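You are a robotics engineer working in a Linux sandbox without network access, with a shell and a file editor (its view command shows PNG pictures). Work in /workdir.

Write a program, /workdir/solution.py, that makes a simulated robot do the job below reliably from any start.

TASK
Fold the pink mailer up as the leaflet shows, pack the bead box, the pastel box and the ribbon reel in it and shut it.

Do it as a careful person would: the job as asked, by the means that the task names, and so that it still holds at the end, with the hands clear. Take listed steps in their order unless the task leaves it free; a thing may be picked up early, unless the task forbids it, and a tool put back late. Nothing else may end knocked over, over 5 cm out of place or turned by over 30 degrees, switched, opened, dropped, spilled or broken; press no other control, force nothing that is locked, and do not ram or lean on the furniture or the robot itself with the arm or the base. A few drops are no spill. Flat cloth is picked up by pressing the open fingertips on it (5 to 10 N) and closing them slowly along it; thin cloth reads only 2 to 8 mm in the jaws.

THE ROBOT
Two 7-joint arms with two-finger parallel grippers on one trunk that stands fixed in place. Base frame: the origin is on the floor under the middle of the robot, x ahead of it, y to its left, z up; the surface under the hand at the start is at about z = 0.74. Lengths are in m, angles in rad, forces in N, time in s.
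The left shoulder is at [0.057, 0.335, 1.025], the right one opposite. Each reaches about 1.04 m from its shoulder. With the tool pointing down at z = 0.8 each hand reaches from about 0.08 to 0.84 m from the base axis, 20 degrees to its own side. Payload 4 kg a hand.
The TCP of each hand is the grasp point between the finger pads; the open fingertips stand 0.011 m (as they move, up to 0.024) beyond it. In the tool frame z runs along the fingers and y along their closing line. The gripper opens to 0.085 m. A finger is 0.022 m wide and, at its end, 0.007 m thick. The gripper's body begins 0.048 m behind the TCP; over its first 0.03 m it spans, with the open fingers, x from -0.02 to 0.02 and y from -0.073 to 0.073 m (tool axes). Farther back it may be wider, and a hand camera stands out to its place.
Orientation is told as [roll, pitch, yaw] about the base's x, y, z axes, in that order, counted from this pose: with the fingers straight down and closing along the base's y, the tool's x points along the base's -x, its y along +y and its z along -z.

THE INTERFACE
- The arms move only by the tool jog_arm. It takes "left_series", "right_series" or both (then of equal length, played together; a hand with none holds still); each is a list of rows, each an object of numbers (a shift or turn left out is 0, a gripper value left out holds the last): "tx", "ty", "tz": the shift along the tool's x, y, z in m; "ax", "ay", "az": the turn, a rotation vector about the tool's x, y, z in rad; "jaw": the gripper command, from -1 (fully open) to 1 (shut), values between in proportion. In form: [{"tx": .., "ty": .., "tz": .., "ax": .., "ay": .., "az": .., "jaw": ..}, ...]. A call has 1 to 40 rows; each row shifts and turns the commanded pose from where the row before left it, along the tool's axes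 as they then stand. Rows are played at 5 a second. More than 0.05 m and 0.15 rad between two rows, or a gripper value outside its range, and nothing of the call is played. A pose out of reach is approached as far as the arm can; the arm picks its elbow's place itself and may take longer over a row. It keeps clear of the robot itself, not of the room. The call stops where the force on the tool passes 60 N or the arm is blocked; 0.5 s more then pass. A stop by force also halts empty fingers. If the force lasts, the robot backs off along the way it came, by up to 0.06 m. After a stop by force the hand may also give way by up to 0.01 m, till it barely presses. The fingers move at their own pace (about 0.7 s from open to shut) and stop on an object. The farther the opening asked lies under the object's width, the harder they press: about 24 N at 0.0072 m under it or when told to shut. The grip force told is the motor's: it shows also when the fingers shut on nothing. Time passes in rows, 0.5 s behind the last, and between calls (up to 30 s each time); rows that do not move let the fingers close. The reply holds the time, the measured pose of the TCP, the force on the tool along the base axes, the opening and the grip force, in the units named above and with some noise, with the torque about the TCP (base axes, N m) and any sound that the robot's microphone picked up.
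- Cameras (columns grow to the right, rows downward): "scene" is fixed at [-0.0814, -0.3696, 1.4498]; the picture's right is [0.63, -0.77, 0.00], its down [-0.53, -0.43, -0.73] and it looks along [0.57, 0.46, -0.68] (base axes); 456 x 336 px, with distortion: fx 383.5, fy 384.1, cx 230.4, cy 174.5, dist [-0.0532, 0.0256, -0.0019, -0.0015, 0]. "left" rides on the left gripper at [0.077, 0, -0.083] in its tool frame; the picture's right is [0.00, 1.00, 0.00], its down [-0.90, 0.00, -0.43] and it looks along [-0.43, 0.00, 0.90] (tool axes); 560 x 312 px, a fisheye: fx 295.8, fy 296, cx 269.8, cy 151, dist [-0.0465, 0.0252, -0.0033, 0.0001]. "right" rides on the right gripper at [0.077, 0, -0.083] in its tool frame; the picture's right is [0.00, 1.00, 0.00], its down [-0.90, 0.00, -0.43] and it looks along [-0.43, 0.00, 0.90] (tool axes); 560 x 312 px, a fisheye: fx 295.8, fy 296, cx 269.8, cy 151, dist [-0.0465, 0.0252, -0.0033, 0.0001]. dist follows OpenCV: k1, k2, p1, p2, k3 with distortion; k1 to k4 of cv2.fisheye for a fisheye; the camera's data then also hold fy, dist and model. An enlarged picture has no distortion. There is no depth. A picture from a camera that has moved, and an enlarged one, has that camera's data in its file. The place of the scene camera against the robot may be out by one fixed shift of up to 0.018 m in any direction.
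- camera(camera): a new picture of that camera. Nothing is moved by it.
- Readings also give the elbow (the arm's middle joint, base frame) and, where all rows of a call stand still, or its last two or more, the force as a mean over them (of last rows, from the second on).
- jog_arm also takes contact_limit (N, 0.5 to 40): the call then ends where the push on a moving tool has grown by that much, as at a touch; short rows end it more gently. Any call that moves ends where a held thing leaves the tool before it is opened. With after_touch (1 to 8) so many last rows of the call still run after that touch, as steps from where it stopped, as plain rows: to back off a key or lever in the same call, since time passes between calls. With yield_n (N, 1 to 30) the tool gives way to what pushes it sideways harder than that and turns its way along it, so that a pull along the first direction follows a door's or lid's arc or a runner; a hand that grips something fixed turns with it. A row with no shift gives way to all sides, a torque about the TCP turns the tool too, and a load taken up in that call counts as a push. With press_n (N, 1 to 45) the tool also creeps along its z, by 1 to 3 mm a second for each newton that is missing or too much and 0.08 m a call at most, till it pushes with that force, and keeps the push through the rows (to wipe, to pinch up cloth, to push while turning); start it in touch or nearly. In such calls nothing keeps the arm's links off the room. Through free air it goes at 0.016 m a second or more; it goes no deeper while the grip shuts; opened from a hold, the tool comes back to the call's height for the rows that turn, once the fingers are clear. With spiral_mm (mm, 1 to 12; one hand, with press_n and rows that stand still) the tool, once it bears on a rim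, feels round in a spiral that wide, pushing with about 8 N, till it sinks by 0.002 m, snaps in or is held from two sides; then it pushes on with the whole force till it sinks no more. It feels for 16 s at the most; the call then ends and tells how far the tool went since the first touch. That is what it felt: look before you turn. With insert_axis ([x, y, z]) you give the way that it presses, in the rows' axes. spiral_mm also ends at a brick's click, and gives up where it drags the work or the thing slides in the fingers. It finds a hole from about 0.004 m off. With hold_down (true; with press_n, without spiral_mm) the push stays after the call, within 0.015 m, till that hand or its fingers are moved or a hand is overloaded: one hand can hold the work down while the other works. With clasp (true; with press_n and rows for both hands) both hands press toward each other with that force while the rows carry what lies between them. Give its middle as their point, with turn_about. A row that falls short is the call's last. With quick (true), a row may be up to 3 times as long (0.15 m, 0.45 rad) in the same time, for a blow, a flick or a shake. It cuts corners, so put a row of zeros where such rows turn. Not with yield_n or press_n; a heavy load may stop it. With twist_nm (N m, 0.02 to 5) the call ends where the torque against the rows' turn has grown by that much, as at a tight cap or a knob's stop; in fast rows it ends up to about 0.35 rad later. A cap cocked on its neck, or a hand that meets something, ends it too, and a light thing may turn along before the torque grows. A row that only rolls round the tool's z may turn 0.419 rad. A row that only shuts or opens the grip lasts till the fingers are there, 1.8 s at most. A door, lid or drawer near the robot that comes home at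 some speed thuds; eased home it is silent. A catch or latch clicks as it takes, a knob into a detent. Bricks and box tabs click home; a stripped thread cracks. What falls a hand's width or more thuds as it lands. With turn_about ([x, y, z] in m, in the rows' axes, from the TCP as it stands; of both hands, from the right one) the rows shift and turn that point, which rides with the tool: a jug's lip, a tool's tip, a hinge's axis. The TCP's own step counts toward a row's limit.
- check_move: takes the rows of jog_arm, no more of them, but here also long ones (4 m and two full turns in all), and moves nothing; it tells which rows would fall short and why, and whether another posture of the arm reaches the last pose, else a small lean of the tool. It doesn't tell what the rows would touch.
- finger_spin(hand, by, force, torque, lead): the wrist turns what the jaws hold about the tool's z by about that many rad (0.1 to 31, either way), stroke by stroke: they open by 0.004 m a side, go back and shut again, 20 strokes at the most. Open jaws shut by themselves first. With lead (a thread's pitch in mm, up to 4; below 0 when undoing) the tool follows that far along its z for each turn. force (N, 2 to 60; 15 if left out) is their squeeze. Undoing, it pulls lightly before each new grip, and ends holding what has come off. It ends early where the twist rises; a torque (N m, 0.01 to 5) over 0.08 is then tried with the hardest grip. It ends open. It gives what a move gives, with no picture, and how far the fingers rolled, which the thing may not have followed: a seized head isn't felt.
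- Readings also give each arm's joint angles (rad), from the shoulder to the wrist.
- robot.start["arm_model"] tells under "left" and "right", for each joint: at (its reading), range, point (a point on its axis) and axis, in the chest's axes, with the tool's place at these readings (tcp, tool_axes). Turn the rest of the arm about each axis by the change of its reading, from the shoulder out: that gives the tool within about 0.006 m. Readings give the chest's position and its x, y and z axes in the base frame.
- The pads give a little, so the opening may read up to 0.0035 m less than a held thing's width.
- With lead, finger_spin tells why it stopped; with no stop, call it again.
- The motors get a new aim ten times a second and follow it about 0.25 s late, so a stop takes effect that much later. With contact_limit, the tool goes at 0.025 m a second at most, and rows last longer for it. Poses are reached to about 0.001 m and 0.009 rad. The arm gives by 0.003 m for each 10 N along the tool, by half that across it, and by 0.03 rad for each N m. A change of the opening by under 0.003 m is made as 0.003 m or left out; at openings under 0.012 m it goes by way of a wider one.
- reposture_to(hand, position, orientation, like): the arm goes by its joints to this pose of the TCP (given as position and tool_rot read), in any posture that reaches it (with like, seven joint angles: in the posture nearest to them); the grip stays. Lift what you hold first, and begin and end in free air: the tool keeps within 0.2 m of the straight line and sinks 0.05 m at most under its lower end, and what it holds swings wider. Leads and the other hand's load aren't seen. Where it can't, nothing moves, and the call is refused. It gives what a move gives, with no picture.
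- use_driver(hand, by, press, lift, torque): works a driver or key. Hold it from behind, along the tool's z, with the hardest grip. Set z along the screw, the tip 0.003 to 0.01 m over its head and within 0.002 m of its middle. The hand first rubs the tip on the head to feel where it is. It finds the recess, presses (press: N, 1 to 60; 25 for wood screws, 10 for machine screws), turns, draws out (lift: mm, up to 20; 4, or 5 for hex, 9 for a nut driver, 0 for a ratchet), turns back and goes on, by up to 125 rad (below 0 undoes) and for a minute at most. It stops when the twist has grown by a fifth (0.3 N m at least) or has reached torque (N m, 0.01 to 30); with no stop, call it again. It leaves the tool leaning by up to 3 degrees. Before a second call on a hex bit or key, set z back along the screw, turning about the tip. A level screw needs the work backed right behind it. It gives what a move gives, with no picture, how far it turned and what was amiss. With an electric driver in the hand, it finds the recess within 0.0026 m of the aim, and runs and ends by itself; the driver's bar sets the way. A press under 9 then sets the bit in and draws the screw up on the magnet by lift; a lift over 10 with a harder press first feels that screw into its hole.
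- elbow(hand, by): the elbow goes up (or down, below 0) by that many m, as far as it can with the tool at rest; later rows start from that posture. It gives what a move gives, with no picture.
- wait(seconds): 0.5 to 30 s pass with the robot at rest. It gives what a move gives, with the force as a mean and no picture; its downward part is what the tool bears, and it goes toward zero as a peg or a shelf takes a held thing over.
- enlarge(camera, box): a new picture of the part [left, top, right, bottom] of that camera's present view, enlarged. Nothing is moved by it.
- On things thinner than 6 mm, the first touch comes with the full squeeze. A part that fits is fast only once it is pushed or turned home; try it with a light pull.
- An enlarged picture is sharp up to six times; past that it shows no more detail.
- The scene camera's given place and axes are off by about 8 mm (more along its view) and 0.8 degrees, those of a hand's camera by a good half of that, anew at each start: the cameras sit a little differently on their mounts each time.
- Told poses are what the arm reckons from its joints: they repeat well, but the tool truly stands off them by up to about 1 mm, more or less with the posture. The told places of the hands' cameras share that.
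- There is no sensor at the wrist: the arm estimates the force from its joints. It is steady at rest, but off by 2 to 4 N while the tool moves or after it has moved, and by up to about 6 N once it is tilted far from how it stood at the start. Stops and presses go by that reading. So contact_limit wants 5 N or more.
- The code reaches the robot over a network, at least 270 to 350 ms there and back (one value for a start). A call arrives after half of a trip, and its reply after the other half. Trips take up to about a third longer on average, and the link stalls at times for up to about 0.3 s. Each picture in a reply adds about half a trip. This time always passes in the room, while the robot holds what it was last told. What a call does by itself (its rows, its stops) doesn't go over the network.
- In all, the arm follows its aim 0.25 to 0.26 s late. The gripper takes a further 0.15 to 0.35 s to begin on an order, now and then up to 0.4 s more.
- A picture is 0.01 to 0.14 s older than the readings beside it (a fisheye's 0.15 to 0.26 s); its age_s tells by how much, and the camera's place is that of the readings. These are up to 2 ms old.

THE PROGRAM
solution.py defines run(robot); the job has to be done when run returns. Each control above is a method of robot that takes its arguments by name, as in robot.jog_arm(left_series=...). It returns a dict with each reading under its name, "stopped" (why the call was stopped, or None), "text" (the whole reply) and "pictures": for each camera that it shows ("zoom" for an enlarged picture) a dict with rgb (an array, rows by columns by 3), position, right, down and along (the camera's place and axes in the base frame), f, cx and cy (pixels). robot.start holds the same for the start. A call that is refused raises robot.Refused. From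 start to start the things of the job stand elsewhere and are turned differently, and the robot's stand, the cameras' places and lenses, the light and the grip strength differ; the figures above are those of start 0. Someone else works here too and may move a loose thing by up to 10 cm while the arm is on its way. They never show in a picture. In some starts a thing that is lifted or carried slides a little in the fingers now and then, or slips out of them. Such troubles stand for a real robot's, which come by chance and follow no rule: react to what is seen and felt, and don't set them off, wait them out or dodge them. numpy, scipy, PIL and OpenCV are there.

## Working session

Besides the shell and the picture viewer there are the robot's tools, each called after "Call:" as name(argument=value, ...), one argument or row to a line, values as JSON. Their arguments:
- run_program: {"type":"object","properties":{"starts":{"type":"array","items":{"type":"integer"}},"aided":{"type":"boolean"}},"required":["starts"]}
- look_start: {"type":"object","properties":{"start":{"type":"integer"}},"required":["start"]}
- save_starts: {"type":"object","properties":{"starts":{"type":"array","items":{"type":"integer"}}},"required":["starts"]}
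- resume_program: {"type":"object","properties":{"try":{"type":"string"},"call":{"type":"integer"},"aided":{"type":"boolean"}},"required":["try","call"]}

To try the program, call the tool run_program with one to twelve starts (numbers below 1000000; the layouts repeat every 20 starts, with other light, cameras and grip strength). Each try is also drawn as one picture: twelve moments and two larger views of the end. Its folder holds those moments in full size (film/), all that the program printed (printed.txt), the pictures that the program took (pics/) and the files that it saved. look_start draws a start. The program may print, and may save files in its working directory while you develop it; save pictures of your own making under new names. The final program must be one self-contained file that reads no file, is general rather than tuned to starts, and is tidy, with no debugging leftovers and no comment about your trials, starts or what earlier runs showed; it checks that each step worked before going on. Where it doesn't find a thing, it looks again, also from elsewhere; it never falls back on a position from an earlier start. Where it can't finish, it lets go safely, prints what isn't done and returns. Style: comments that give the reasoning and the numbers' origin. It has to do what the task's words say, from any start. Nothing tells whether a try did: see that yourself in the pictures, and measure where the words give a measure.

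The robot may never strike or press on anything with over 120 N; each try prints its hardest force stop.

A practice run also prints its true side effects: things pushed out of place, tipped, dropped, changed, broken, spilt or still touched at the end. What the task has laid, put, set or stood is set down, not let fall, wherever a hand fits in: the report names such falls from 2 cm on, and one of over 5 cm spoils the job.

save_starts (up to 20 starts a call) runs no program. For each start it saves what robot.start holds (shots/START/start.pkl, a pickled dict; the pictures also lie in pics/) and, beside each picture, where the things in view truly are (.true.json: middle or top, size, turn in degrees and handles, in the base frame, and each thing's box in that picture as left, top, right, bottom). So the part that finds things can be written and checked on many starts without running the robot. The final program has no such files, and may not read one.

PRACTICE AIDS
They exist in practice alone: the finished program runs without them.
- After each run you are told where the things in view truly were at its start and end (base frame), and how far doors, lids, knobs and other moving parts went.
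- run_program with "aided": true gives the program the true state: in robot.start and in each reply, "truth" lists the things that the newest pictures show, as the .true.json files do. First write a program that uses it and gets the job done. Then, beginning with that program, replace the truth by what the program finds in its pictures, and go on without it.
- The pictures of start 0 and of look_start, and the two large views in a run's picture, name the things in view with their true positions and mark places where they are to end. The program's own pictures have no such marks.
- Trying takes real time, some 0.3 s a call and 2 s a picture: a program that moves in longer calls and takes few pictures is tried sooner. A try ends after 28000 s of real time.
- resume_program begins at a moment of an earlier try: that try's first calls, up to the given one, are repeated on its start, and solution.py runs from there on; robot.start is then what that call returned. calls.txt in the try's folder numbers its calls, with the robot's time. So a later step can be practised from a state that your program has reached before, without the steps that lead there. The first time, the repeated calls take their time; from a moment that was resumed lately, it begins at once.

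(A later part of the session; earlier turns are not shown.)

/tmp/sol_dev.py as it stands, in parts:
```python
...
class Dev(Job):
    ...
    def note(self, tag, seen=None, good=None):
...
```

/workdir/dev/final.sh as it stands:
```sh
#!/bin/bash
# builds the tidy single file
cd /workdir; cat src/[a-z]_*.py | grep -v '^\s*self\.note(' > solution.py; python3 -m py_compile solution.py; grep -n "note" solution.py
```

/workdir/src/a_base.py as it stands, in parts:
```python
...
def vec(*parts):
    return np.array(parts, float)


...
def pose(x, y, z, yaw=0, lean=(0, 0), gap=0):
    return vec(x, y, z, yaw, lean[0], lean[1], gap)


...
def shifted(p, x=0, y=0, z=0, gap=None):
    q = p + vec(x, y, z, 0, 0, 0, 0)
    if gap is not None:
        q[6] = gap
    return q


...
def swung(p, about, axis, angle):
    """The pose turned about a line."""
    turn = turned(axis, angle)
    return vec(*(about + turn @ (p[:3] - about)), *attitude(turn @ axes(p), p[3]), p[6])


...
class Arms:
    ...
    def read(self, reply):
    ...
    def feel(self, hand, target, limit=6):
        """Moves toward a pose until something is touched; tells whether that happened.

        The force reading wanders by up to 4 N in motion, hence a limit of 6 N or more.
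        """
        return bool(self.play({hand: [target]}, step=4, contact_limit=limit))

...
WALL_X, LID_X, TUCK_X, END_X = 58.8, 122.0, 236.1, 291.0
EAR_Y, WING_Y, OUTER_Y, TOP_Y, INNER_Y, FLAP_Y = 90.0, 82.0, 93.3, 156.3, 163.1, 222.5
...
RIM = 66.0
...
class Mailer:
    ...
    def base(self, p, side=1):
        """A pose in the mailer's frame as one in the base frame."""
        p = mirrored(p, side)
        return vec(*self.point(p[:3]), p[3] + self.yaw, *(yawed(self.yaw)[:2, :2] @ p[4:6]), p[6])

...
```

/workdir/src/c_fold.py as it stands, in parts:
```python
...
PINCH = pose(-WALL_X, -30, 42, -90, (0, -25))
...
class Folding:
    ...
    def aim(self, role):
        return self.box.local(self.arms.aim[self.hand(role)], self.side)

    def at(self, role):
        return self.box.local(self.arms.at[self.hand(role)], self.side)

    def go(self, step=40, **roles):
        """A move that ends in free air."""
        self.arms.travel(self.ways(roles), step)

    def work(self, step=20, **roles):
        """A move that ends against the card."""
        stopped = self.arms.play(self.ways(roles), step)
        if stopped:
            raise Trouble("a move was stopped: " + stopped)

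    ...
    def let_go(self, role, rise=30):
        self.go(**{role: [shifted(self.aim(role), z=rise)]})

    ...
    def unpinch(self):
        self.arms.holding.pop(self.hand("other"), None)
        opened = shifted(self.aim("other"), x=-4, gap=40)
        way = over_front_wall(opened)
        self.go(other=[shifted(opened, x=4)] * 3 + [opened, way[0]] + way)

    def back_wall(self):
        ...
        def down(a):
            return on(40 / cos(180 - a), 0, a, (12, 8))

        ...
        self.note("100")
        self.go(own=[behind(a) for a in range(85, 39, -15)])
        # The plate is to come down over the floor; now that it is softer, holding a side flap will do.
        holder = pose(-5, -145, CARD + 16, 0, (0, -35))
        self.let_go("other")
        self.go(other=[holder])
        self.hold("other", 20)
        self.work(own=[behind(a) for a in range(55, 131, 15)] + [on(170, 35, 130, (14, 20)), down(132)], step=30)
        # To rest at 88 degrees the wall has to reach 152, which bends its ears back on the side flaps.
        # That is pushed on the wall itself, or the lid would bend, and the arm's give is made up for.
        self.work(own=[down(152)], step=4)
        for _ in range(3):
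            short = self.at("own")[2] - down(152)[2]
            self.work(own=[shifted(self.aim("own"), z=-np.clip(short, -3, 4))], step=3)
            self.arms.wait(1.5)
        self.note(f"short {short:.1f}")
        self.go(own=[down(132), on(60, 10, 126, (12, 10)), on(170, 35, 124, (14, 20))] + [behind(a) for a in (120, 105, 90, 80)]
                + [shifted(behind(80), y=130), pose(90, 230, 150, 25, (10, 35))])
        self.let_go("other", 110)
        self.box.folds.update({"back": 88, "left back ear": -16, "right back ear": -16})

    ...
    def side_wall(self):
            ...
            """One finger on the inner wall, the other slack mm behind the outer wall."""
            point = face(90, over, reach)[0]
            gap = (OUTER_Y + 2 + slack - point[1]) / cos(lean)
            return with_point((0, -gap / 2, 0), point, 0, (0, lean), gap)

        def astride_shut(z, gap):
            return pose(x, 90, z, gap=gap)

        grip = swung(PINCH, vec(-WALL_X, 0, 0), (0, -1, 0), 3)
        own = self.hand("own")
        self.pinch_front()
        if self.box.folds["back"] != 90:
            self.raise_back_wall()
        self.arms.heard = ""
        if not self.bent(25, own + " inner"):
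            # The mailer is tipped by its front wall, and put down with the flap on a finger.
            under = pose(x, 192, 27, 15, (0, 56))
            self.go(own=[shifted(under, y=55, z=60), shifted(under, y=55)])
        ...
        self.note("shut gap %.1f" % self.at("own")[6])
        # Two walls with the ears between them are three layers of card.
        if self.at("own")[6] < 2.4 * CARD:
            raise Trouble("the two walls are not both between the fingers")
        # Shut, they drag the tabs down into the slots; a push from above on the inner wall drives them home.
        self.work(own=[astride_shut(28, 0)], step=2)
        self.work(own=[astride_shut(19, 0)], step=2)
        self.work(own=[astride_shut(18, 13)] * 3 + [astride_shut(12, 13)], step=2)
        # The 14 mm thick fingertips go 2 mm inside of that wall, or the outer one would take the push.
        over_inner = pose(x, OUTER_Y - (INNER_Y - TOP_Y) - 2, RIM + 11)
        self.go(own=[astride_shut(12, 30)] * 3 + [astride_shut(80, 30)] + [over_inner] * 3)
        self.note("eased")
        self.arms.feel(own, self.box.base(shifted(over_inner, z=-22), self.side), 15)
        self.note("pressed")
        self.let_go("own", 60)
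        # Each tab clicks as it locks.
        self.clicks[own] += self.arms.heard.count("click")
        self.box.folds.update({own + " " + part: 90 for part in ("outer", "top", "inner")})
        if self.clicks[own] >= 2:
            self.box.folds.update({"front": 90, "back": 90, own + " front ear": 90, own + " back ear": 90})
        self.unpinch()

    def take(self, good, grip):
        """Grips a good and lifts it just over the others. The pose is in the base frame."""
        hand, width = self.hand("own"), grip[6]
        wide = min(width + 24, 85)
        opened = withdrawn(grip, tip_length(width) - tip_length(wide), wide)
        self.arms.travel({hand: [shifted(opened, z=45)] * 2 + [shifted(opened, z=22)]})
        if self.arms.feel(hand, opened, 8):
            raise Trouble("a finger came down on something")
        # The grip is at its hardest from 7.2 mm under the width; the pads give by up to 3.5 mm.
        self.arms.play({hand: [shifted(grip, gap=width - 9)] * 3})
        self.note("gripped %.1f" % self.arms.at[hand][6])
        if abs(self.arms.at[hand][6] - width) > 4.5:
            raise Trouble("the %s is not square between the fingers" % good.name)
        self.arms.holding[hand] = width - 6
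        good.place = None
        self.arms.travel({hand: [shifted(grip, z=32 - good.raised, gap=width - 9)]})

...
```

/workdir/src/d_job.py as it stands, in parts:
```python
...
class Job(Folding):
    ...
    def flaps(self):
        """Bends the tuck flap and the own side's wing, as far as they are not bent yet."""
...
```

```bash
cd /workdir; python3 - <<'E'
p='src/c_fold.py'
s=open(p).read()
old=s[s.index("        # The 14 mm thick fingertips go 2 mm inside"):s.index("    def take(self, good, grip):")]
new='''        self.go(own=[astride_shut(12, 30)] * 3 + [astride_shut(80, 30)] + [over_inner] * 3)
        self.note("eased")
        push_home()
        # Each tab clicks as it locks.
        self.clicks[own] += self.arms.heard.count("click")
        self.box.folds.update({own + " " + part: 90 for part in ("outer", "top", "inner")})
        self.unpinch()
        if self.clicks[own] >= 2:
            self.box.folds.update({"front": 90, "back": 90, own + " front ear": 90, own + " back ear": 90})
            # Only the lock pulls the back wall quite upright, and till then its ear may prop the top up.
            self.go(own=[over_inner])
            push_home()

'''
s=s.replace(old,new)
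old='''        grip = swung(PINCH, vec(-WALL_X, 0, 0), (0, -1, 0), 3)
'''
new='''        def push_home():
            self.arms.feel(own, self.box.base(shifted(over_inner, z=-22), self.side), 15)
            self.note("pressed")
            self.let_go("own", 60)

        # The 14 mm thick fingertips push 2 mm inside of the inner wall, or the outer one would bear them.
        over_inner = pose(x, OUTER_Y - (INNER_Y - TOP_Y) - 2, RIM + 11)
        grip = swung(PINCH, vec(-WALL_X, 0, 0), (0, -1, 0), 3)
'''
assert old in s; s=s.replace(old,new)
old=s[s.index("        # To rest at 88 degrees the wall has to reach 152"):s.index("            self.work(own=[shifted(self.aim(\"own\"), z=-np.clip(short")]
new='''        # To rest at 90 degrees the wall has to reach 152, which bends its ears back on the side flaps.
        # That is pushed on the wall itself, or the lid would bend. Pad and card give by 1.5 degrees,
        # and the arm's give is measured and made up for.
        deepest = down(153.5)
        self.work(own=[deepest], step=4)
        for _ in range(3):
            short = self.at("own")[2] - deepest[2]
'''
s=s.replace(old,new)
s=s.replace('''self.box.folds.update({"back": 88, "left back ear": -16, "right back ear": -16})''','''self.box.folds.update({"back": 89, "left back ear": -18, "right back ear": -18})''')
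open(p,'w').write(s)
E
grep -n '"back"\]' src/*.py; grep -h " look " runs/050_start339/notes.txt runs/045_start267/notes.txt | grep "RBE-" | cut -c1-200 | head; sed -n '/def side_wall/,/def take/p' src/c_fold.py | tail -32
```

```text
src/c_fold.py:232:        start = self.box.folds["back"] - 12
src/c_fold.py:340:        if self.box.folds["back"] != 90:
src/d_job.py:35:    if box.folds["back"] < 60:
src/d_job.py:139:        above = pose(10 if self.box.folds["back"] > 60 else -45, 25, 330)
#71 look [373.5  29.7  -0.6] misfit 0.002 t=None fL -2,1,-1 fR -0,1,-1 | M 371,31,1 y-1 t0 | BW91 FW80 LBE-22 RBE-22 || F81 B92 LBE-22 RBE-24
#78 look [452.8  30.3  -0.2] misfit 0.004 t=None fL -2,0,-1 fR -1,0,-1 | M 451,31,0 y0 t0 | BW87 FW83 LBE-22 RBE-22 || F84 B88 LBE-23 RBE-23
#92 look [454.1  29.5  -0.2] misfit 0.007 t=None fL -2,1,-2 fR -2,2,-1 | M 454,30,0 y0 t0 | BW82 FW83 LBE82 LFE85 RBE-22 || F84 B82 LFE83 LBE85 RBE-24
#94 look [455.   30.7  -0.3] misfit 0.004 t=None fL -2,-0,-2 fR -1,2,-1 | M 454,30,0 y0 t0 | BW82 FW83 LBE82 LFE85 RBE-22 || F83 B82 LFE83 LBE88 RBE-22
#152 look [516.4   8.4  -1.2] misfit 0.009 t=None fL 1,0,-1 fR -1,-1,0 | M 516,7,1 y-1 t0 | BW91 FW79 LBE-21 RBE-21 || F81 B92 LBE-22 RBE-23
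#165 look [516.9   7.6  -1.5] misfit 0.012 t=None fL 0,-1,-1 fR -1,-1,-1 | M 517,8,0 y-1 t0 | BW82 FW82 LBE85 LFE84 RBE-21 || F84 B82 LFE87 LBE86 RBE-23
#167 look [517.3   9.8  -1.3] misfit 0.010 t=None fL 0,-0,-0 fR -0,-0,-2 | M 517,8,0 y-1 t0 | BW82 FW82 LBE85 LFE84 RBE-21 || F83 B82 LFE87 LBE88 RBE-22

            self.go(own=[behind_wall(170, 90, 50, 80), behind_wall(160, 34, 50, 80)])
            self.work(other=[grip], own=[behind_wall(125, 38, 45, 75), behind_wall(105, 42, 32, 65), astride(95, 22, 2)], step=8)
        self.note("95")
        # The jaws close step by step. The tabs would strike the floor short of their slots, so
        # over the last 30 degrees the fingers rise and drag the inner wall up with them.
        for a in range(105, 176, 10):
            reach = ramp(a, (95, 145, 175), (40, 48, 32))
            self.work(own=[astride(a, ramp(a, (95, 165), (20, 2)), 0.5, reach)] * 2, step=3)
        self.work(own=[astride_shut(z, 0) for z in (33, 34, 35, 36, 37)], step=3)
        self.note("shut gap %.1f" % self.at("own")[6])
        # Two walls with the ears between them are three layers of card.
        if self.at("own")[6] < 2.4 * CARD:
            raise Trouble("the two walls are not both between the fingers")
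        # Shut, they drag the tabs down into the slots; a push from above on the inner wall drives them home.
        self.work(own=[astride_shut(28, 0)], step=2)
        self.work(own=[astride_shut(19, 0)], step=2)
        self.work(own=[astride_shut(18, 13)] * 3 + [astride_shut(12, 13)], step=2)
        self.go(own=[astride_shut(12, 30)] * 3 + [astride_shut(80, 30)] + [over_inner] * 3)
        self.note("eased")
        push_home()
        # Each tab clicks as it locks.
        self.clicks[own] += self.arms.heard.count("click")
        self.box.folds.update({own + " " + part: 90 for part in ("outer", "top", "inner")})
        self.unpinch()
        if self.clicks[own] >= 2:
            self.box.folds.update({"front": 90, "back": 90, own + " front ear": 90, own + " back ear": 90})
            # Only the lock pulls the back wall quite upright, and till then its ear may prop the top up.
            self.go(own=[over_inner])
            push_home()

    def take(self, good, grip):
```

```bash
cd /workdir; python3 - <<'E'
p='src/c_fold.py'
s=open(p).read()
old=s[s.index("        self.unpinch()\n        if self.clicks[own] >= 2:"):s.index("    def take(self, good, grip):")]
new='''        locked = self.clicks[own] >= 2
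        if locked:
            self.box.folds.update({"front": 90, "back": 90, own + " front ear": 90, own + " back ear": 90})
        self.unpinch()
        # Only the lock pulls the back wall quite upright, and till then its ear may prop the top up.
        if locked:
            self.go(own=[over_inner])
            push_home()

'''
s=s.replace(old,new); open(p,'w').write(s)
E
bash dev/final.sh; cp solution.py dev/final_v5.py; python3 -m pyflakes solution.py 2>&1 | head
```

```text
878:    """The hands' work on the mailer. Each move notes in box.folds what it expects to have done."""
python3.13: No module named pyflakes
```

Call:
run_program(
  starts=[452,453,454,455,456,457,458,459,460,461,462,463],
)

```text
start 452: the program ran to its end; ended at 921 s after 403 calls; force stops 0; side effects: none; picture: runs/056_start452/film.png
truly, at the start (base frame, m): pink mailer middle [0.457, -0.172, 0.741], turned -80.0 degrees; bead box middle [0.599, -0.382, 0.749], turned 111.0 degrees; pink mailer inside top [0.461, -0.171, 0.743], turned -80.0 degrees; pastel box middle [0.595, 0.198, 0.748], turned -72.0 degrees; ribbon reel middle [0.381, -0.402, 0.749], turned 52.0 degrees; pink mailer left inner wall middle [0.424, 0.02, 0.741], turned to 0.0 degrees (shut 90.0, open 0.0); pink mailer left wall top middle [0.43, -0.014, 0.741], turned to 0.0 degrees (shut 90.0, open 0.0); pink mailer left outer wall middle [0.436, -0.049, 0.741], turned to -0.0 degrees (shut 90.0, open 0.0); pink mailer left front ear middle [0.349, -0.072, 0.741], turned to -0.0 degrees (shut 90.0, open 0.0); pink mailer right inner wall middle [0.49, -0.363, 0.741], turned to 0.0 degrees (shut 90.0, open 0.0); pink mailer right wall top middle [0.484, -0.329, 0.741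], turned to 0.0 degrees (shut 90.0, open 0.0); pink mailer left back ear middle [0.525, -0.042, 0.741], turned to 0.0 degrees (shut 90.0, open 0.0); pink mailer right outer wall middle [0.478, -0.295, 0.741], turned to -0.0 degrees (shut 90.0, open 0.0); pink mailer right front ear middle [0.389, -0.301, 0.741], turned to -0.0 degrees (shut 90.0, open 0.0); owl wing middle [0.588, -0.615, 0.745], turned -76.0 degrees; pink mailer front wall middle [0.368, -0.187, 0.741], turned to 0.0 degrees (shut 90.0, open 0.0)
truly, at the end (base frame, m): pink mailer right wall top middle [0.474, -0.097, 0.804], turned to 92.1 degrees (shut 90.0, open 0.0); pink mailer left wall top middle [0.477, 0.083, 0.804], turned to 92.7 degrees (shut 90.0, open 0.0); pink mailer right outer wall middle [0.474, -0.101, 0.773], turned to 89.6 degrees (shut 90.0, open 0.0); pink mailer left outer wall middle [0.477, 0.086, 0.773], turned to 89.6 degrees (shut 90.0, open 0.0); pink mailer left front ear middle [0.444, 0.084, 0.772], turned to 89.5 degrees (shut 90.0, open 0.0); pink mailer right lid wing middle [0.474, -0.087, 0.779], turned to 94.7 degrees (shut 90.0, open 0.0); pink mailer right inner wall middle [0.474, -0.094, 0.773], turned to 87.2 degrees (shut 90.0, open 0.0); pink mailer left inner wall middle [0.477, 0.079, 0.773], turned to 86.6 degrees (shut 90.0, open 0.0); pink mailer lid middle [0.476, -0.007, 0.802], turned to 91.0 degrees (shut 90.0, open 0.0); pink mailer front wall middle [0.416, -0.006, 0.773], turned to 89.2 degrees (shut 90.0, open 0.0); pink mailer tuck flap middle [0.419, -0.006, 0.772], turned to 88.6 degrees (shut 90.0, open 0.0); pink mailer back wall middle [0.534, -0.008, 0.773], turned to 91.1 degrees (shut 90.0, open 0.0); teal t-shirt middle [0.534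, 0.561, 0.763], its own corners (two of the hem, then the upper outer ends) [[0.453, 0.519, 0.742], [0.536, 0.48, 0.755], [0.61, 0.491, 0.751], [0.474, 0.65, 0.741]], the middle of its top edge [0.646, 0.557, 0.754], 24% lying open
truly, parts that move: pink mailer left inner wall turns from 90 (shut) to 0 (open) degrees: 0 at the start, 0 to 109.2 on the way, 86.6 at the end; pink mailer left wall top turns from 90 (shut) to 0 (open) degrees: 0 at the start, 0 to 99.6 on the way, 92.7 at the end; pink mailer left outer wall turns from 90 (shut) to 0 (open) degrees: -0 at the start, -0 to 90.4 on the way, 89.6 at the end; pink mailer left front ear turns from 90 (shut) to 0 (open) degrees: -0 at the start, -6.8 to 163.8 on the way, 89.5 at the end; pink mailer right inner wall turns from 90 (shut) to 0 (open) degrees: 0 at the start, 0 to 110.5 on the way, 87.2 at the end; pink mailer right wall top turns from 90 (shut) to 0 (open) degrees: 0 at the start, 0 to 99.1 on the way, 92.1 at the end; pink mailer left back ear turns from 90 (shut) to 0 (open) degrees: 0 at the start, -47.6 to 158.8 on the way, 89.5 at the end; pink mailer right outer wall turns from 90 (shut) to 0 (open) degrees: -0 at the start, -0.1 to 90.4 on the way, 89.6 at the end
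The mailer is folded, packed and shut.

start 453: the program ran to its end; ended at 805 s after 371 calls; force stops 0; side effects: none; picture: runs/056_start453/film.png
truly, at the start (base frame, m): pink mailer middle [0.444, 0.067, 0.741], turned -69.0 degrees; bead box middle [0.329, -0.15, 0.749], turned -99.0 degrees; pink mailer inside top [0.448, 0.069, 0.743], turned -69.0 degrees; pastel box middle [0.459, 0.401, 0.748], turned -64.0 degrees; ribbon reel middle [0.422, -0.186, 0.749], turned 74.0 degrees; pink mailer right inner wall middle [0.515, -0.114, 0.741], turned to 0.0 degrees (shut 90.0, open 0.0); pink mailer left back ear middle [0.484, 0.208, 0.741], turned to 0.0 degrees (shut 90.0, open 0.0); pink mailer right wall top middle [0.503, -0.082, 0.741], turned to 0.0 degrees (shut 90.0, open 0.0); pink mailer left lid wing middle [0.573, 0.231, 0.741], turned to 0.0 degrees (shut 90.0, open 0.0); pink mailer right outer wall middle [0.49, -0.049, 0.741], turned to -0.0 degrees (shut 90.0, open 0.0); pink mailer left outer wall middle [0.398, 0.183, 0.741], turned to -0.0 degrees (shut 90.0, open 0.0); pink mailer left wall top middle [0.386, 0.216, 0.741], turned to 0.0 degrees (shut 90.0, open 0.0); pink mailer left inner wall middle [0.373, 0.248, 0.741], turned to 0.0 degrees (shut 90.0, open 0.0); pink mailer right front ear middle [0.404, -0.074, 0.741], turned to -0.0 degrees (shut 90.0, open 0.0); pink mailer back wall middle [0.528, 0.1, 0.741], turned to -0.0 degrees (shut 90.0, open 0.0); pink mailer lid middle [0.611, 0.133, 0.741], turned to -0.0 degrees (shut 90.0, open 0.0)
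truly, at the end (base frame, m): pink mailer left wall top middle [0.466, 0.092, 0.805], turned to 89.5 degrees (shut 90.0, open 0.0); pink mailer right wall top middle [0.462, -0.088, 0.804], turned to 92.2 degrees (shut 90.0, open 0.0); pink mailer left outer wall middle [0.466, 0.096, 0.773], turned to 89.6 degrees (shut 90.0, open 0.0); pink mailer left front ear middle [0.433, 0.093, 0.772], turned to 89.5 degrees (shut 90.0, open 0.0); pink mailer right outer wall middle [0.462, -0.091, 0.773], turned to 89.6 degrees (shut 90.0, open 0.0); pink mailer left lid wing middle [0.466, 0.083, 0.779], turned to 93.6 degrees (shut 90.0, open 0.0); pink mailer left inner wall middle [0.466, 0.088, 0.774], turned to 89.8 degrees (shut 90.0, open 0.0); pink mailer right lid wing middle [0.463, -0.078, 0.779], turned to 94.8 degrees (shut 90.0, open 0.0); pink mailer right inner wall middle [0.462, -0.084, 0.773], turned to 87.1 degrees (shut 90.0, open 0.0); pink mailer lid middle [0.464, 0.002, 0.802], turned to 91.2 degrees (shut 90.0, open 0.0); pink mailer front wall middle [0.404, 0.003, 0.773], turned to 89.2 degrees (shut 90.0, open 0.0); pink mailer tuck flap middle [0.407, 0.003, 0.772], turned to 88.4 degrees (shut 90.0, open 0.0); pink mailer back wall middle [0.522, 0.001, 0.773], turned to 91.1 degrees (shut 90.0, open 0.0); owl wing middle [0.538, -0.465, 0.745], turned -76.0 degrees; owl beak middle [0.646, -0.481, 0.745], turned -55.0 degrees; mailer leaflet middle [0.837, 0.07, 0.873], turned -90.0 degrees
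truly, parts that move: pink mailer right inner wall turns from 90 (shut) to 0 (open) degrees: 0 at the start, 0 to 109.3 on the way, 87.1 at the end; pink mailer left back ear turns from 90 (shut) to 0 (open) degrees: 0 at the start, -48.7 to 157.4 on the way, 89.5 at the end; pink mailer right wall top turns from 90 (shut) to 0 (open) degrees: 0 at the start, 0 to 99 on the way, 92.2 at the end; pink mailer left lid wing turns from 90 (shut) to 0 (open) degrees: 0 at the start, 0 to 159.2 on the way, 93.6 at the end; pink mailer right outer wall turns from 90 (shut) to 0 (open) degrees: -0 at the start, -0.1 to 90.4 on the way, 89.6 at the end; pink mailer left outer wall turns from 90 (shut) to 0 (open) degrees: -0 at the start, -0 to 90.4 on the way, 89.6 at the end; pink mailer left wall top turns from 90 (shut) to 0 (open) degrees: 0 at the start, 0 to 99.7 on the way, 89.5 at the end; pink mailer left inner wall turns from 90 (shut) to 0 (open) degrees: 0 at the start, 0 to 105.5 on the way, 89.8 at the end
The mailer is folded, packed and shut.

start 454: the program ran to its end; ended at 943 s after 415 calls; force stops 0; side effects: none; picture: runs/056_start454/film.png
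truly, at the start (base frame, m): pink mailer middle [0.405, -0.157, 0.741], turned -76.0 degrees; bead box middle [0.663, -0.385, 0.749], turned -127.0 degrees; pink mailer inside top [0.409, -0.156, 0.743], turned -76.0 degrees; pastel box middle [0.498, 0.228, 0.748], turned 158.0 degrees; ribbon reel middle [0.369, -0.419, 0.749], turned -154.0 degrees; pink mailer left back ear middle [0.464, -0.023, 0.741], turned to 0.0 degrees (shut 90.0, open 0.0); pink mailer left inner wall middle [0.358, 0.031, 0.741], turned to 0.0 degrees (shut 90.0, open 0.0); pink mailer left wall top middle [0.367, -0.002, 0.741], turned to 0.0 degrees (shut 90.0, open 0.0); pink mailer left lid wing middle [0.555, -0.012, 0.741], turned to 0.0 degrees (shut 90.0, open 0.0); pink mailer left outer wall middle [0.375, -0.036, 0.741], turned to -0.0 degrees (shut 90.0, open 0.0); pink mailer right inner wall middle [0.451, -0.346, 0.741], turned to 0.0 degrees (shut 90.0, open 0.0); pink mailer right wall top middle [0.443, -0.313, 0.741], turned to 0.0 degrees (shut 90.0, open 0.0); pink mailer right outer wall middle [0.434, -0.279, 0.741], turned to -0.0 degrees (shut 90.0, open 0.0); pink mailer back wall middle [0.493, -0.136, 0.741], turned to -0.0 degrees (shut 90.0, open 0.0); pink mailer left front ear middle [0.29, -0.066, 0.741], turned to -0.0 degrees (shut 90.0, open 0.0); pink mailer right front ear middle [0.346, -0.291, 0.741], turned to -0.0 degrees (shut 90.0, open 0.0)
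truly, at the end (base frame, m): pink mailer right wall top middle [0.462, -0.084, 0.804], turned to 92.0 degrees (shut 90.0, open 0.0); pink mailer left wall top middle [0.462, 0.097, 0.804], turned to 92.5 degrees (shut 90.0, open 0.0); pink mailer right outer wall middle [0.462, -0.087, 0.773], turned to 89.6 degrees (shut 90.0, open 0.0); pink mailer left outer wall middle [0.462, 0.1, 0.773], turned to 89.6 degrees (shut 90.0, open 0.0); pink mailer left front ear middle [0.429, 0.097, 0.772], turned to 89.5 degrees (shut 90.0, open 0.0); pink mailer right inner wall middle [0.462, -0.08, 0.773], turned to 87.3 degrees (shut 90.0, open 0.0); pink mailer right lid wing middle [0.463, -0.073, 0.779], turned to 96.8 degrees (shut 90.0, open 0.0); pink mailer left lid wing middle [0.463, 0.087, 0.779], turned to 94.2 degrees (shut 90.0, open 0.0); pink mailer left inner wall middle [0.462, 0.093, 0.773], turned to 86.8 degrees (shut 90.0, open 0.0); pink mailer lid middle [0.463, 0.006, 0.802], turned to 91.0 degrees (shut 90.0, open 0.0); pink mailer front wall middle [0.403, 0.006, 0.773], turned to 89.2 degrees (shut 90.0, open 0.0); pink mailer tuck flap middle [0.406, 0.006, 0.772], turned to 88.6 degrees (shut 90.0, open 0.0); pink mailer back wall middle [0.521, 0.006, 0.773], turned to 91.2 degrees (shut 90.0, open 0.0); teal t-shirt middle [0.484, 0.561, 0.763], its own corners (two of the hem, then the upper outer ends) [[0.403, 0.519, 0.742], [0.486, 0.481, 0.755], [0.56, 0.491, 0.751], [0.423, 0.65, 0.741]], the middle of its top edge [0.595, 0.558, 0.754], 24% lying open; mailer leaflet middle [0.829, -0.066, 0.873], turned -92.0 degrees
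truly, parts that move: pink mailer left back ear turns from 90 (shut) to 0 (open) degrees: 0 at the start, -50 to 157.7 on the way, 89.5 at the end; pink mailer left inner wall turns from 90 (shut) to 0 (open) degrees: 0 at the start, 0 to 109 on the way, 86.8 at the end; pink mailer left wall top turns from 90 (shut) to 0 (open) degrees: 0 at the start, 0 to 99.7 on the way, 92.5 at the end; pink mailer left lid wing turns from 90 (shut) to 0 (open) degrees: 0 at the start, 0 to 160.2 on the way, 94.2 at the end; pink mailer left outer wall turns from 90 (shut) to 0 (open) degrees: -0 at the start, -0 to 90.4 on the way, 89.6 at the end; pink mailer right inner wall turns from 90 (shut) to 0 (open) degrees: 0 at the start, 0 to 110.6 on the way, 87.3 at the end; pink mailer right wall top turns from 90 (shut) to 0 (open) degrees: 0 at the start, 0 to 99.3 on the way, 92 at the end; pink mailer right outer wall turns from 90 (shut) to 0 (open) degrees: -0 at the start, -0.1 to 90.4 on the way, 89.6 at the end
The mailer is folded, packed and shut.

start 455: the program ran to its end; ended at 765 s after 342 calls; force stops 0; side effects: none; picture: runs/056_start455/film.png
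truly, at the start (base frame, m): pink mailer middle [0.326, -0.025, 0.741], turned -97.0 degrees; bead box middle [0.565, -0.234, 0.749], turned -108.0 degrees; pink mailer inside top [0.33, -0.025, 0.743], turned -97.0 degrees; pastel box middle [0.485, 0.323, 0.748], turned -178.0 degrees; ribbon reel middle [0.354, -0.315, 0.749], turned -51.0 degrees; pink mailer left back ear middle [0.429, 0.079, 0.741], turned to 0.0 degrees (shut 90.0, open 0.0); pink mailer left lid wing middle [0.518, 0.057, 0.741], turned to 0.0 degrees (shut 90.0, open 0.0); pink mailer left outer wall middle [0.342, 0.099, 0.741], turned to -0.0 degrees (shut 90.0, open 0.0); pink mailer left wall top middle [0.346, 0.134, 0.741], turned to 0.0 degrees (shut 90.0, open 0.0); pink mailer right back ear middle [0.4, -0.151, 0.741], turned to 0.0 degrees (shut 90.0, open 0.0); pink mailer left inner wall middle [0.35, 0.168, 0.741], turned to 0.0 degrees (shut 90.0, open 0.0); pink mailer back wall middle [0.416, -0.036, 0.741], turned to -0.0 degrees (shut 90.0, open 0.0); pink mailer right lid wing middle [0.492, -0.152, 0.741], turned to 0.0 degrees (shut 90.0, open 0.0); pink mailer lid middle [0.504, -0.047, 0.741], turned to -0.0 degrees (shut 90.0, open 0.0); pink mailer right wall top middle [0.306, -0.183, 0.741], turned to 0.0 degrees (shut 90.0, open 0.0); pink mailer right outer wall middle [0.31, -0.149, 0.741], turned to -0.0 degrees (shut 90.0, open 0.0)
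truly, at the end (base frame, m): pink mailer left wall top middle [0.461, 0.098, 0.804], turned to 92.0 degrees (shut 90.0, open 0.0); pink mailer right wall top middle [0.463, -0.083, 0.804], turned to 92.3 degrees (shut 90.0, open 0.0); pink mailer left outer wall middle [0.461, 0.101, 0.773], turned to 89.6 degrees (shut 90.0, open 0.0); pink mailer right outer wall middle [0.463, -0.086, 0.773], turned to 89.6 degrees (shut 90.0, open 0.0); pink mailer left front ear middle [0.428, 0.097, 0.772], turned to 89.5 degrees (shut 90.0, open 0.0); pink mailer left inner wall middle [0.461, 0.094, 0.773], turned to 87.4 degrees (shut 90.0, open 0.0); pink mailer right lid wing middle [0.463, -0.072, 0.779], turned to 95.6 degrees (shut 90.0, open 0.0); pink mailer right inner wall middle [0.463, -0.079, 0.773], turned to 87.0 degrees (shut 90.0, open 0.0); pink mailer lid middle [0.462, 0.008, 0.802], turned to 91.0 degrees (shut 90.0, open 0.0); pink mailer tuck flap middle [0.406, 0.007, 0.772], turned to 88.6 degrees (shut 90.0, open 0.0); pink mailer front wall middle [0.403, 0.007, 0.773], turned to 89.3 degrees (shut 90.0, open 0.0); pink mailer back wall middle [0.52, 0.008, 0.773], turned to 91.1 degrees (shut 90.0, open 0.0); mailer leaflet middle [0.778, -0.022, 0.873], turned -91.0 degrees; teal t-shirt middle [0.434, 0.611, 0.763], its own corners (two of the hem, then the upper outer ends) [[0.353, 0.569, 0.742], [0.436, 0.531, 0.755], [0.51, 0.541, 0.751], [0.373, 0.7, 0.741]], the middle of its top edge [0.545, 0.608, 0.754], 24% lying open; owl beak middle [0.596, -0.581, 0.745], turned -55.0 degrees
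truly, parts that move: pink mailer left back ear turns from 90 (shut) to 0 (open) degrees: 0 at the start, -45.8 to 158.9 on the way, 89.5 at the end; pink mailer left lid wing turns from 90 (shut) to 0 (open) degrees: 0 at the start, 0 to 163.2 on the way, 96.1 at the end; pink mailer left outer wall turns from 90 (shut) to 0 (open) degrees: -0 at the start, -0 to 90.4 on the way, 89.6 at the end; pink mailer left wall top turns from 90 (shut) to 0 (open) degrees: 0 at the start, 0 to 99.6 on the way, 92 at the end; pink mailer right back ear turns from 90 (shut) to 0 (open) degrees: 0 at the start, -45.8 to 157.8 on the way, 89.5 at the end; pink mailer left inner wall turns from 90 (shut) to 0 (open) degrees: 0 at the start, 0 to 109.8 on the way, 87.4 at the end; pink mailer back wall turns from 90 (shut) to 0 (open) degrees: -0 at the start, -0 to 152.8 on the way, 91.1 at the end; pink mailer right lid wing turns from 90 (shut) to 0 (open) degrees: 0 at the start, 0 to 162.2 on the way, 95.6 at the end
The mailer is folded, packed and shut.

start 456: the program ran to its end; ended at 943 s after 426 calls; force stops 0; side effects: none; picture: runs/056_start456/film.png
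truly, at the start (base frame, m): pink mailer middle [0.429, -0.05, 0.741], turned -101.0 degrees; bead box middle [0.489, -0.344, 0.749], turned 156.0 degrees; pink mailer inside top [0.433, -0.05, 0.743], turned -101.0 degrees; pastel box middle [0.634, 0.151, 0.748], turned -162.0 degrees; ribbon reel middle [0.647, -0.283, 0.749], turned 119.0 degrees; pink mailer right inner wall middle [0.393, -0.24, 0.741], turned to 0.0 degrees (shut 90.0, open 0.0); pink mailer right wall top middle [0.4, -0.207, 0.741], turned to 0.0 degrees (shut 90.0, open 0.0); pink mailer left outer wall middle [0.453, 0.073, 0.741], turned to -0.0 degrees (shut 90.0, open 0.0); pink mailer left wall top middle [0.459, 0.107, 0.741], turned to 0.0 degrees (shut 90.0, open 0.0); pink mailer right back ear middle [0.495, -0.18, 0.741], turned to 0.0 degrees (shut 90.0, open 0.0); pink mailer left inner wall middle [0.466, 0.141, 0.741], turned to 0.0 degrees (shut 90.0, open 0.0); pink mailer right outer wall middle [0.406, -0.172, 0.741], turned to -0.0 degrees (shut 90.0, open 0.0); pink mailer left back ear middle [0.539, 0.048, 0.741], turned to 0.0 degrees (shut 90.0, open 0.0); pink mailer left front ear middle [0.364, 0.081, 0.741], turned to -0.0 degrees (shut 90.0, open 0.0); pink mailer right lid wing middle [0.587, -0.187, 0.741], turned to 0.0 degrees (shut 90.0, open 0.0); pink mailer back wall middle [0.519, -0.067, 0.741], turned to -0.0 degrees (shut 90.0, open 0.0)
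truly, at the end (base frame, m): pink mailer right wall top middle [0.46, -0.105, 0.804], turned to 92.2 degrees (shut 90.0, open 0.0); pink mailer left wall top middle [0.467, 0.075, 0.804], turned to 92.5 degrees (shut 90.0, open 0.0); pink mailer right outer wall middle [0.46, -0.109, 0.773], turned to 89.6 degrees (shut 90.0, open 0.0); pink mailer left front ear middle [0.434, 0.076, 0.772], turned to 89.5 degrees (shut 90.0, open 0.0); pink mailer left outer wall middle [0.467, 0.078, 0.773], turned to 89.6 degrees (shut 90.0, open 0.0); pink mailer right inner wall middle [0.46, -0.102, 0.773], turned to 87.2 degrees (shut 90.0, open 0.0); pink mailer right lid wing middle [0.461, -0.095, 0.779], turned to 95.6 degrees (shut 90.0, open 0.0); pink mailer left inner wall middle [0.467, 0.071, 0.773], turned to 86.9 degrees (shut 90.0, open 0.0); pink mailer lid middle [0.464, -0.015, 0.802], turned to 91.2 degrees (shut 90.0, open 0.0); pink mailer front wall middle [0.404, -0.013, 0.773], turned to 89.3 degrees (shut 90.0, open 0.0); pink mailer tuck flap middle [0.407, -0.013, 0.772], turned to 88.4 degrees (shut 90.0, open 0.0); pink mailer back wall middle [0.522, -0.017, 0.773], turned to 91.1 degrees (shut 90.0, open 0.0); owl wing middle [0.538, -0.565, 0.745], turned -76.0 degrees; teal t-shirt middle [0.484, 0.611, 0.763], its own corners (two of the hem, then the upper outer ends) [[0.403, 0.569, 0.742], [0.486, 0.531, 0.755], [0.56, 0.541, 0.751], [0.423, 0.7, 0.741]], the middle of its top edge [0.595, 0.608, 0.754], 24% lying open; mailer leaflet middle [0.832, -0.042, 0.873], turned -90.0 degrees; owl beak middle [0.646, -0.581, 0.745], turned -55.0 degrees
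truly, parts that move: pink mailer right inner wall turns from 90 (shut) to 0 (open) degrees: 0 at the start, 0 to 109.6 on the way, 87.2 at the end; pink mailer right wall top turns from 90 (shut) to 0 (open) degrees: 0 at the start, 0 to 98.9 on the way, 92.2 at the end; pink mailer left outer wall turns from 90 (shut) to 0 (open) degrees: -0 at the start, -0 to 90.4 on the way, 89.6 at the end; pink mailer left wall top turns from 90 (shut) to 0 (open) degrees: 0 at the start, 0 to 99.6 on the way, 92.5 at the end; pink mailer right back ear turns from 90 (shut) to 0 (open) degrees: 0 at the start, -43.7 to 158.9 on the way, 89.5 at the end; pink mailer left inner wall turns from 90 (shut) to 0 (open) degrees: 0 at the start, 0 to 105.6 on the way, 86.9 at the end; pink mailer right outer wall turns from 90 (shut) to 0 (open) degrees: -0 at the start, -0.1 to 90.4 on the way, 89.6 at the end; pink mailer left back ear turns from 90 (shut) to 0 (open) degrees: 0 at the start, -43.7 to 154.9 on the way, 89.5 at the end
The mailer is folded, packed and shut.

start 457: the program ran to its end; ended at 882 s after 407 calls; force stops 0; side effects: none; picture: runs/056_start457/film.png
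truly, at the start (base frame, m): pink mailer middle [0.432, 0.08, 0.741], turned -122.0 degrees; bead box middle [0.398, -0.196, 0.749], turned -121.0 degrees; pink mailer inside top [0.436, 0.078, 0.743], turned -122.0 degrees; pastel box middle [0.624, 0.271, 0.748], turned -33.0 degrees; ribbon reel middle [0.538, -0.208, 0.749], turned 146.0 degrees; pink mailer left wall top middle [0.517, 0.215, 0.741], turned to 0.0 degrees (shut 90.0, open 0.0); pink mailer left outer wall middle [0.499, 0.186, 0.741], turned to -0.0 degrees (shut 90.0, open 0.0); pink mailer left inner wall middle [0.536, 0.244, 0.741], turned to 0.0 degrees (shut 90.0, open 0.0); pink mailer left front ear middle [0.419, 0.226, 0.741], turned to -0.0 degrees (shut 90.0, open 0.0); pink mailer left back ear middle [0.57, 0.131, 0.741], turned to 0.0 degrees (shut 90.0, open 0.0); pink mailer front wall middle [0.356, 0.128, 0.741], turned to 0.0 degrees (shut 90.0, open 0.0); pink mailer back wall middle [0.509, 0.032, 0.741], turned to -0.0 degrees (shut 90.0, open 0.0); pink mailer left lid wing middle [0.641, 0.073, 0.741], turned to 0.0 degrees (shut 90.0, open 0.0); pink mailer right back ear middle [0.446, -0.066, 0.741], turned to 0.0 degrees (shut 90.0, open 0.0); pink mailer right lid wing middle [0.528, -0.105, 0.741], turned to 0.0 degrees (shut 90.0, open 0.0); pink mailer right inner wall middle [0.329, -0.084, 0.741], turned to 0.0 degrees (shut 90.0, open 0.0)
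truly, at the end (base frame, m): pink mailer left wall top middle [0.461, 0.14, 0.804], turned to 92.5 degrees (shut 90.0, open 0.0); pink mailer right wall top middle [0.468, -0.041, 0.804], turned to 92.1 degrees (shut 90.0, open 0.0); pink mailer left outer wall middle [0.46, 0.143, 0.773], turned to 89.6 degrees (shut 90.0, open 0.0); pink mailer right outer wall middle [0.468, -0.044, 0.773], turned to 89.6 degrees (shut 90.0, open 0.0); pink mailer left inner wall middle [0.461, 0.136, 0.773], turned to 86.9 degrees (shut 90.0, open 0.0); pink mailer right lid wing middle [0.468, -0.03, 0.779], turned to 94.8 degrees (shut 90.0, open 0.0); pink mailer right inner wall middle [0.468, -0.037, 0.773], turned to 87.2 degrees (shut 90.0, open 0.0); pink mailer lid middle [0.465, 0.049, 0.802], turned to 91.2 degrees (shut 90.0, open 0.0); pink mailer front wall middle [0.405, 0.047, 0.773], turned to 89.2 degrees (shut 90.0, open 0.0); pink mailer tuck flap middle [0.408, 0.047, 0.772], turned to 88.4 degrees (shut 90.0, open 0.0); pink mailer back wall middle [0.523, 0.052, 0.773], turned to 91.1 degrees (shut 90.0, open 0.0); owl wing middle [0.538, -0.515, 0.745], turned -76.0 degrees; mailer leaflet middle [0.829, -0.051, 0.873], turned -89.0 degrees; teal t-shirt middle [0.483, 0.661, 0.763], its own corners (two of the hem, then the upper outer ends) [[0.403, 0.619, 0.742], [0.486, 0.581, 0.755], [0.56, 0.591, 0.751], [0.423, 0.75, 0.741]], the middle of its top edge [0.595, 0.658, 0.754], 24% lying open
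truly, parts that move: pink mailer left wall top turns from 90 (shut) to 0 (open) degrees: 0 at the start, 0 to 99.8 on the way, 92.5 at the end; pink mailer left outer wall turns from 90 (shut) to 0 (open) degrees: -0 at the start, -0 to 90.4 on the way, 89.6 at the end; pink mailer left inner wall turns from 90 (shut) to 0 (open) degrees: 0 at the start, 0 to 110.2 on the way, 86.9 at the end; pink mailer left front ear turns from 90 (shut) to 0 (open) degrees: -0 at the start, -9 to 164.6 on the way, 89.5 at the end; pink mailer left back ear turns from 90 (shut) to 0 (open) degrees: 0 at the start, -50.8 to 158.4 on the way, 89.5 at the end; pink mailer front wall turns from 90 (shut) to 0 (open) degrees: 0 at the start, 0 to 139.2 on the way, 89.2 at the end; pink mailer back wall turns from 90 (shut) to 0 (open) degrees: -0 at the start, -0 to 154.1 on the way, 91.1 at the end; pink mailer left lid wing turns from 90 (shut) to 0 (open) degrees: 0 at the start, 0 to 161.4 on the way, 94.7 at the end
The mailer is folded, packed and shut.

start 458: the program ran to its end; ended at 805 s after 367 calls; force stops 0; side effects: none; picture: runs/056_start458/film.png
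truly, at the start (base frame, m): pink mailer middle [0.485, 0.052, 0.741], turned -63.0 degrees; bead box middle [0.585, -0.259, 0.749], turned 125.0 degrees; pink mailer inside top [0.489, 0.054, 0.743], turned -63.0 degrees; pastel box middle [0.711, 0.324, 0.748], turned -129.0 degrees; ribbon reel middle [0.721, -0.139, 0.749], turned -65.0 degrees; pink mailer left back ear middle [0.511, 0.197, 0.741], turned to 0.0 degrees (shut 90.0, open 0.0); pink mailer left outer wall middle [0.428, 0.163, 0.741], turned to -0.0 degrees (shut 90.0, open 0.0); pink mailer left lid wing middle [0.597, 0.229, 0.741], turned to 0.0 degrees (shut 90.0, open 0.0); pink mailer left wall top middle [0.412, 0.194, 0.741], turned to 0.0 degrees (shut 90.0, open 0.0); pink mailer back wall middle [0.566, 0.094, 0.741], turned to -0.0 degrees (shut 90.0, open 0.0); pink mailer left inner wall middle [0.396, 0.225, 0.741], turned to 0.0 degrees (shut 90.0, open 0.0); pink mailer lid middle [0.645, 0.135, 0.741], turned to -0.0 degrees (shut 90.0, open 0.0); pink mailer right inner wall middle [0.574, -0.12, 0.741], turned to 0.0 degrees (shut 90.0, open 0.0); pink mailer right front ear middle [0.459, -0.092, 0.741], turned to -0.0 degrees (shut 90.0, open 0.0); pink mailer left front ear middle [0.353, 0.115, 0.741], turned to -0.0 degrees (shut 90.0, open 0.0); pink mailer right wall top middle [0.559, -0.09, 0.741], turned to 0.0 degrees (shut 90.0, open 0.0)
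truly, at the end (base frame, m): pink mailer right wall top middle [0.479, -0.084, 0.804], turned to 92.2 degrees (shut 90.0, open 0.0); pink mailer left wall top middle [0.484, 0.097, 0.804], turned to 92.5 degrees (shut 90.0, open 0.0); pink mailer right outer wall middle [0.479, -0.087, 0.773], turned to 89.6 degrees (shut 90.0, open 0.0); pink mailer left front ear middle [0.451, 0.097, 0.772], turned to 89.5 degrees (shut 90.0, open 0.0); pink mailer left outer wall middle [0.484, 0.1, 0.773], turned to 89.6 degrees (shut 90.0, open 0.0); pink mailer right inner wall middle [0.479, -0.08, 0.773], turned to 87.1 degrees (shut 90.0, open 0.0); pink mailer right lid wing middle [0.479, -0.073, 0.779], turned to 95.9 degrees (shut 90.0, open 0.0); pink mailer left inner wall middle [0.484, 0.093, 0.773], turned to 86.8 degrees (shut 90.0, open 0.0); pink mailer lid middle [0.481, 0.006, 0.802], turned to 91.1 degrees (shut 90.0, open 0.0); pink mailer front wall middle [0.422, 0.008, 0.773], turned to 89.2 degrees (shut 90.0, open 0.0); pink mailer tuck flap middle [0.425, 0.008, 0.772], turned to 88.5 degrees (shut 90.0, open 0.0); pink mailer back wall middle [0.539, 0.005, 0.773], turned to 91.1 degrees (shut 90.0, open 0.0); owl wing middle [0.588, -0.465, 0.745], turned -76.0 degrees; owl beak middle [0.696, -0.481, 0.745], turned -55.0 degrees; owl belly middle [0.548, -0.565, 0.745], turned -114.0 degrees
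truly, parts that move: pink mailer left back ear turns from 90 (shut) to 0 (open) degrees: 0 at the start, -47.7 to 157.7 on the way, 89.5 at the end; pink mailer left outer wall turns from 90 (shut) to 0 (open) degrees: -0 at the start, -0 to 90.4 on the way, 89.6 at the end; pink mailer left lid wing turns from 90 (shut) to 0 (open) degrees: 0 at the start, 0 to 162.5 on the way, 95.7 at the end; pink mailer left wall top turns from 90 (shut) to 0 (open) degrees: 0 at the start, 0 to 99.5 on the way, 92.5 at the end; pink mailer back wall turns from 90 (shut) to 0 (open) degrees: -0 at the start, -0 to 153.4 on the way, 91.1 at the end; pink mailer left inner wall turns from 90 (shut) to 0 (open) degrees: 0 at the start, 0 to 109.6 on the way, 86.8 at the end; pink mailer lid turns from 90 (shut) to 0 (open) degrees: -0 at the start, -3.8 to 91.1 on the way, 91.1 at the end; pink mailer right inner wall turns from 90 (shut) to 0 (open) degrees: 0 at the start, 0 to 109.6 on the way, 87.1 at the end
The mailer is folded, packed and shut.

start 459: the program ran to its end; ended at 833 s after 395 calls; force stops 0; side effects: none; picture: runs/056_start459/film.png
truly, at the start (base frame, m): pink mailer middle [0.339, 0.017, 0.741], turned -99.0 degrees; bead box middle [0.621, -0.234, 0.749], turned 69.0 degrees; pink mailer inside top [0.343, 0.017, 0.743], turned -99.0 degrees; pastel box middle [0.629, 0.24, 0.748], turned 63.0 degrees; ribbon reel middle [0.486, -0.266, 0.749], turned 142.0 degrees; pink mailer left back ear middle [0.446, 0.117, 0.741], turned to 0.0 degrees (shut 90.0, open 0.0); pink mailer right lid wing middle [0.5, -0.116, 0.741], turned to 0.0 degrees (shut 90.0, open 0.0); pink mailer left inner wall middle [0.371, 0.209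, 0.741], turned to 0.0 degrees (shut 90.0, open 0.0); pink mailer left lid wing middle [0.534, 0.092, 0.741], turned to 0.0 degrees (shut 90.0, open 0.0); pink mailer left wall top middle [0.366, 0.175, 0.741], turned to 0.0 degrees (shut 90.0, open 0.0); pink mailer right back ear middle [0.408, -0.112, 0.741], turned to 0.0 degrees (shut 90.0, open 0.0); pink mailer left outer wall middle [0.36, 0.141, 0.741], turned to -0.0 degrees (shut 90.0, open 0.0); pink mailer right inner wall middle [0.307, -0.174, 0.741], turned to 0.0 degrees (shut 90.0, open 0.0); pink mailer right wall top middle [0.313, -0.14, 0.741], turned to 0.0 degrees (shut 90.0, open 0.0); pink mailer right outer wall middle [0.319, -0.106, 0.741], turned to -0.0 degrees (shut 90.0, open 0.0); pink mailer back wall middle [0.429, 0.002, 0.741], turned to -0.0 degrees (shut 90.0, open 0.0)
truly, at the end (base frame, m): pink mailer middle [0.47, 0.045, 0.741], turned -91.0 degrees; pink mailer right wall top middle [0.468, -0.045, 0.804], turned to 92.1 degrees (shut 90.0, open 0.0); pink mailer left wall top middle [0.472, 0.135, 0.804], turned to 92.8 degrees (shut 90.0, open 0.0); pink mailer left outer wall middle [0.472, 0.139, 0.773], turned to 89.6 degrees (shut 90.0, open 0.0); pink mailer right outer wall middle [0.468, -0.049, 0.773], turned to 89.6 degrees (shut 90.0, open 0.0); pink mailer left front ear middle [0.439, 0.136, 0.772], turned to 89.5 degrees (shut 90.0, open 0.0); pink mailer left inner wall middle [0.472, 0.131, 0.773], turned to 86.6 degrees (shut 90.0, open 0.0); pink mailer right inner wall middle [0.468, -0.041, 0.773], turned to 87.2 degrees (shut 90.0, open 0.0); pink mailer right lid wing middle [0.469, -0.034, 0.779], turned to 96.9 degrees (shut 90.0, open 0.0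); pink mailer lid middle [0.47, 0.045, 0.802], turned to 91.1 degrees (shut 90.0, open 0.0); pink mailer front wall middle [0.411, 0.046, 0.773], turned to 89.2 degrees (shut 90.0, open 0.0); pink mailer tuck flap middle [0.414, 0.046, 0.772], turned to 88.5 degrees (shut 90.0, open 0.0); pink mailer back wall middle [0.528, 0.044, 0.773], turned to 91.1 degrees (shut 90.0, open 0.0); owl wing middle [0.488, -0.515, 0.745], turned -76.0 degrees; mailer leaflet middle [0.778, 0.01, 0.873], turned -91.0 degrees; teal t-shirt middle [0.434, 0.661, 0.763], its own corners (two of the hem, then the upper outer ends) [[0.353, 0.619, 0.742], [0.436, 0.58, 0.755], [0.51, 0.591, 0.751], [0.374, 0.75, 0.741]], the middle of its top edge [0.546, 0.657, 0.754], 24% lying open
truly, parts that move: pink mailer left back ear turns from 90 (shut) to 0 (open) degrees: 0 at the start, -52.6 to 157.3 on the way, 89.5 at the end; pink mailer right lid wing turns from 90 (shut) to 0 (open) degrees: 0 at the start, 0 to 164.8 on the way, 96.9 at the end; pink mailer left inner wall turns from 90 (shut) to 0 (open) degrees: 0 at the start, 0 to 109.7 on the way, 86.6 at the end; pink mailer left lid wing turns from 90 (shut) to 0 (open) degrees: 0 at the start, 0 to 160.2 on the way, 94.3 at the end; pink mailer left wall top turns from 90 (shut) to 0 (open) degrees: 0 at the start, 0 to 99.7 on the way, 92.8 at the end; pink mailer right back ear turns from 90 (shut) to 0 (open) degrees: 0 at the start, -52.6 to 160.6 on the way, 89.5 at the end; pink mailer left outer wall turns from 90 (shut) to 0 (open) degrees: -0 at the start, -0 to 90.4 on the way, 89.6 at the end; pink mailer right inner wall turns from 90 (shut) to 0 (open) degrees: 0 at the start, 0 to 109.5 on the way, 87.2 at the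 end
The mailer is folded, packed and shut.

start 460: the program ran to its end; ended at 803 s after 367 calls; force stops 0; side effects: none; picture: runs/056_start460/film.png
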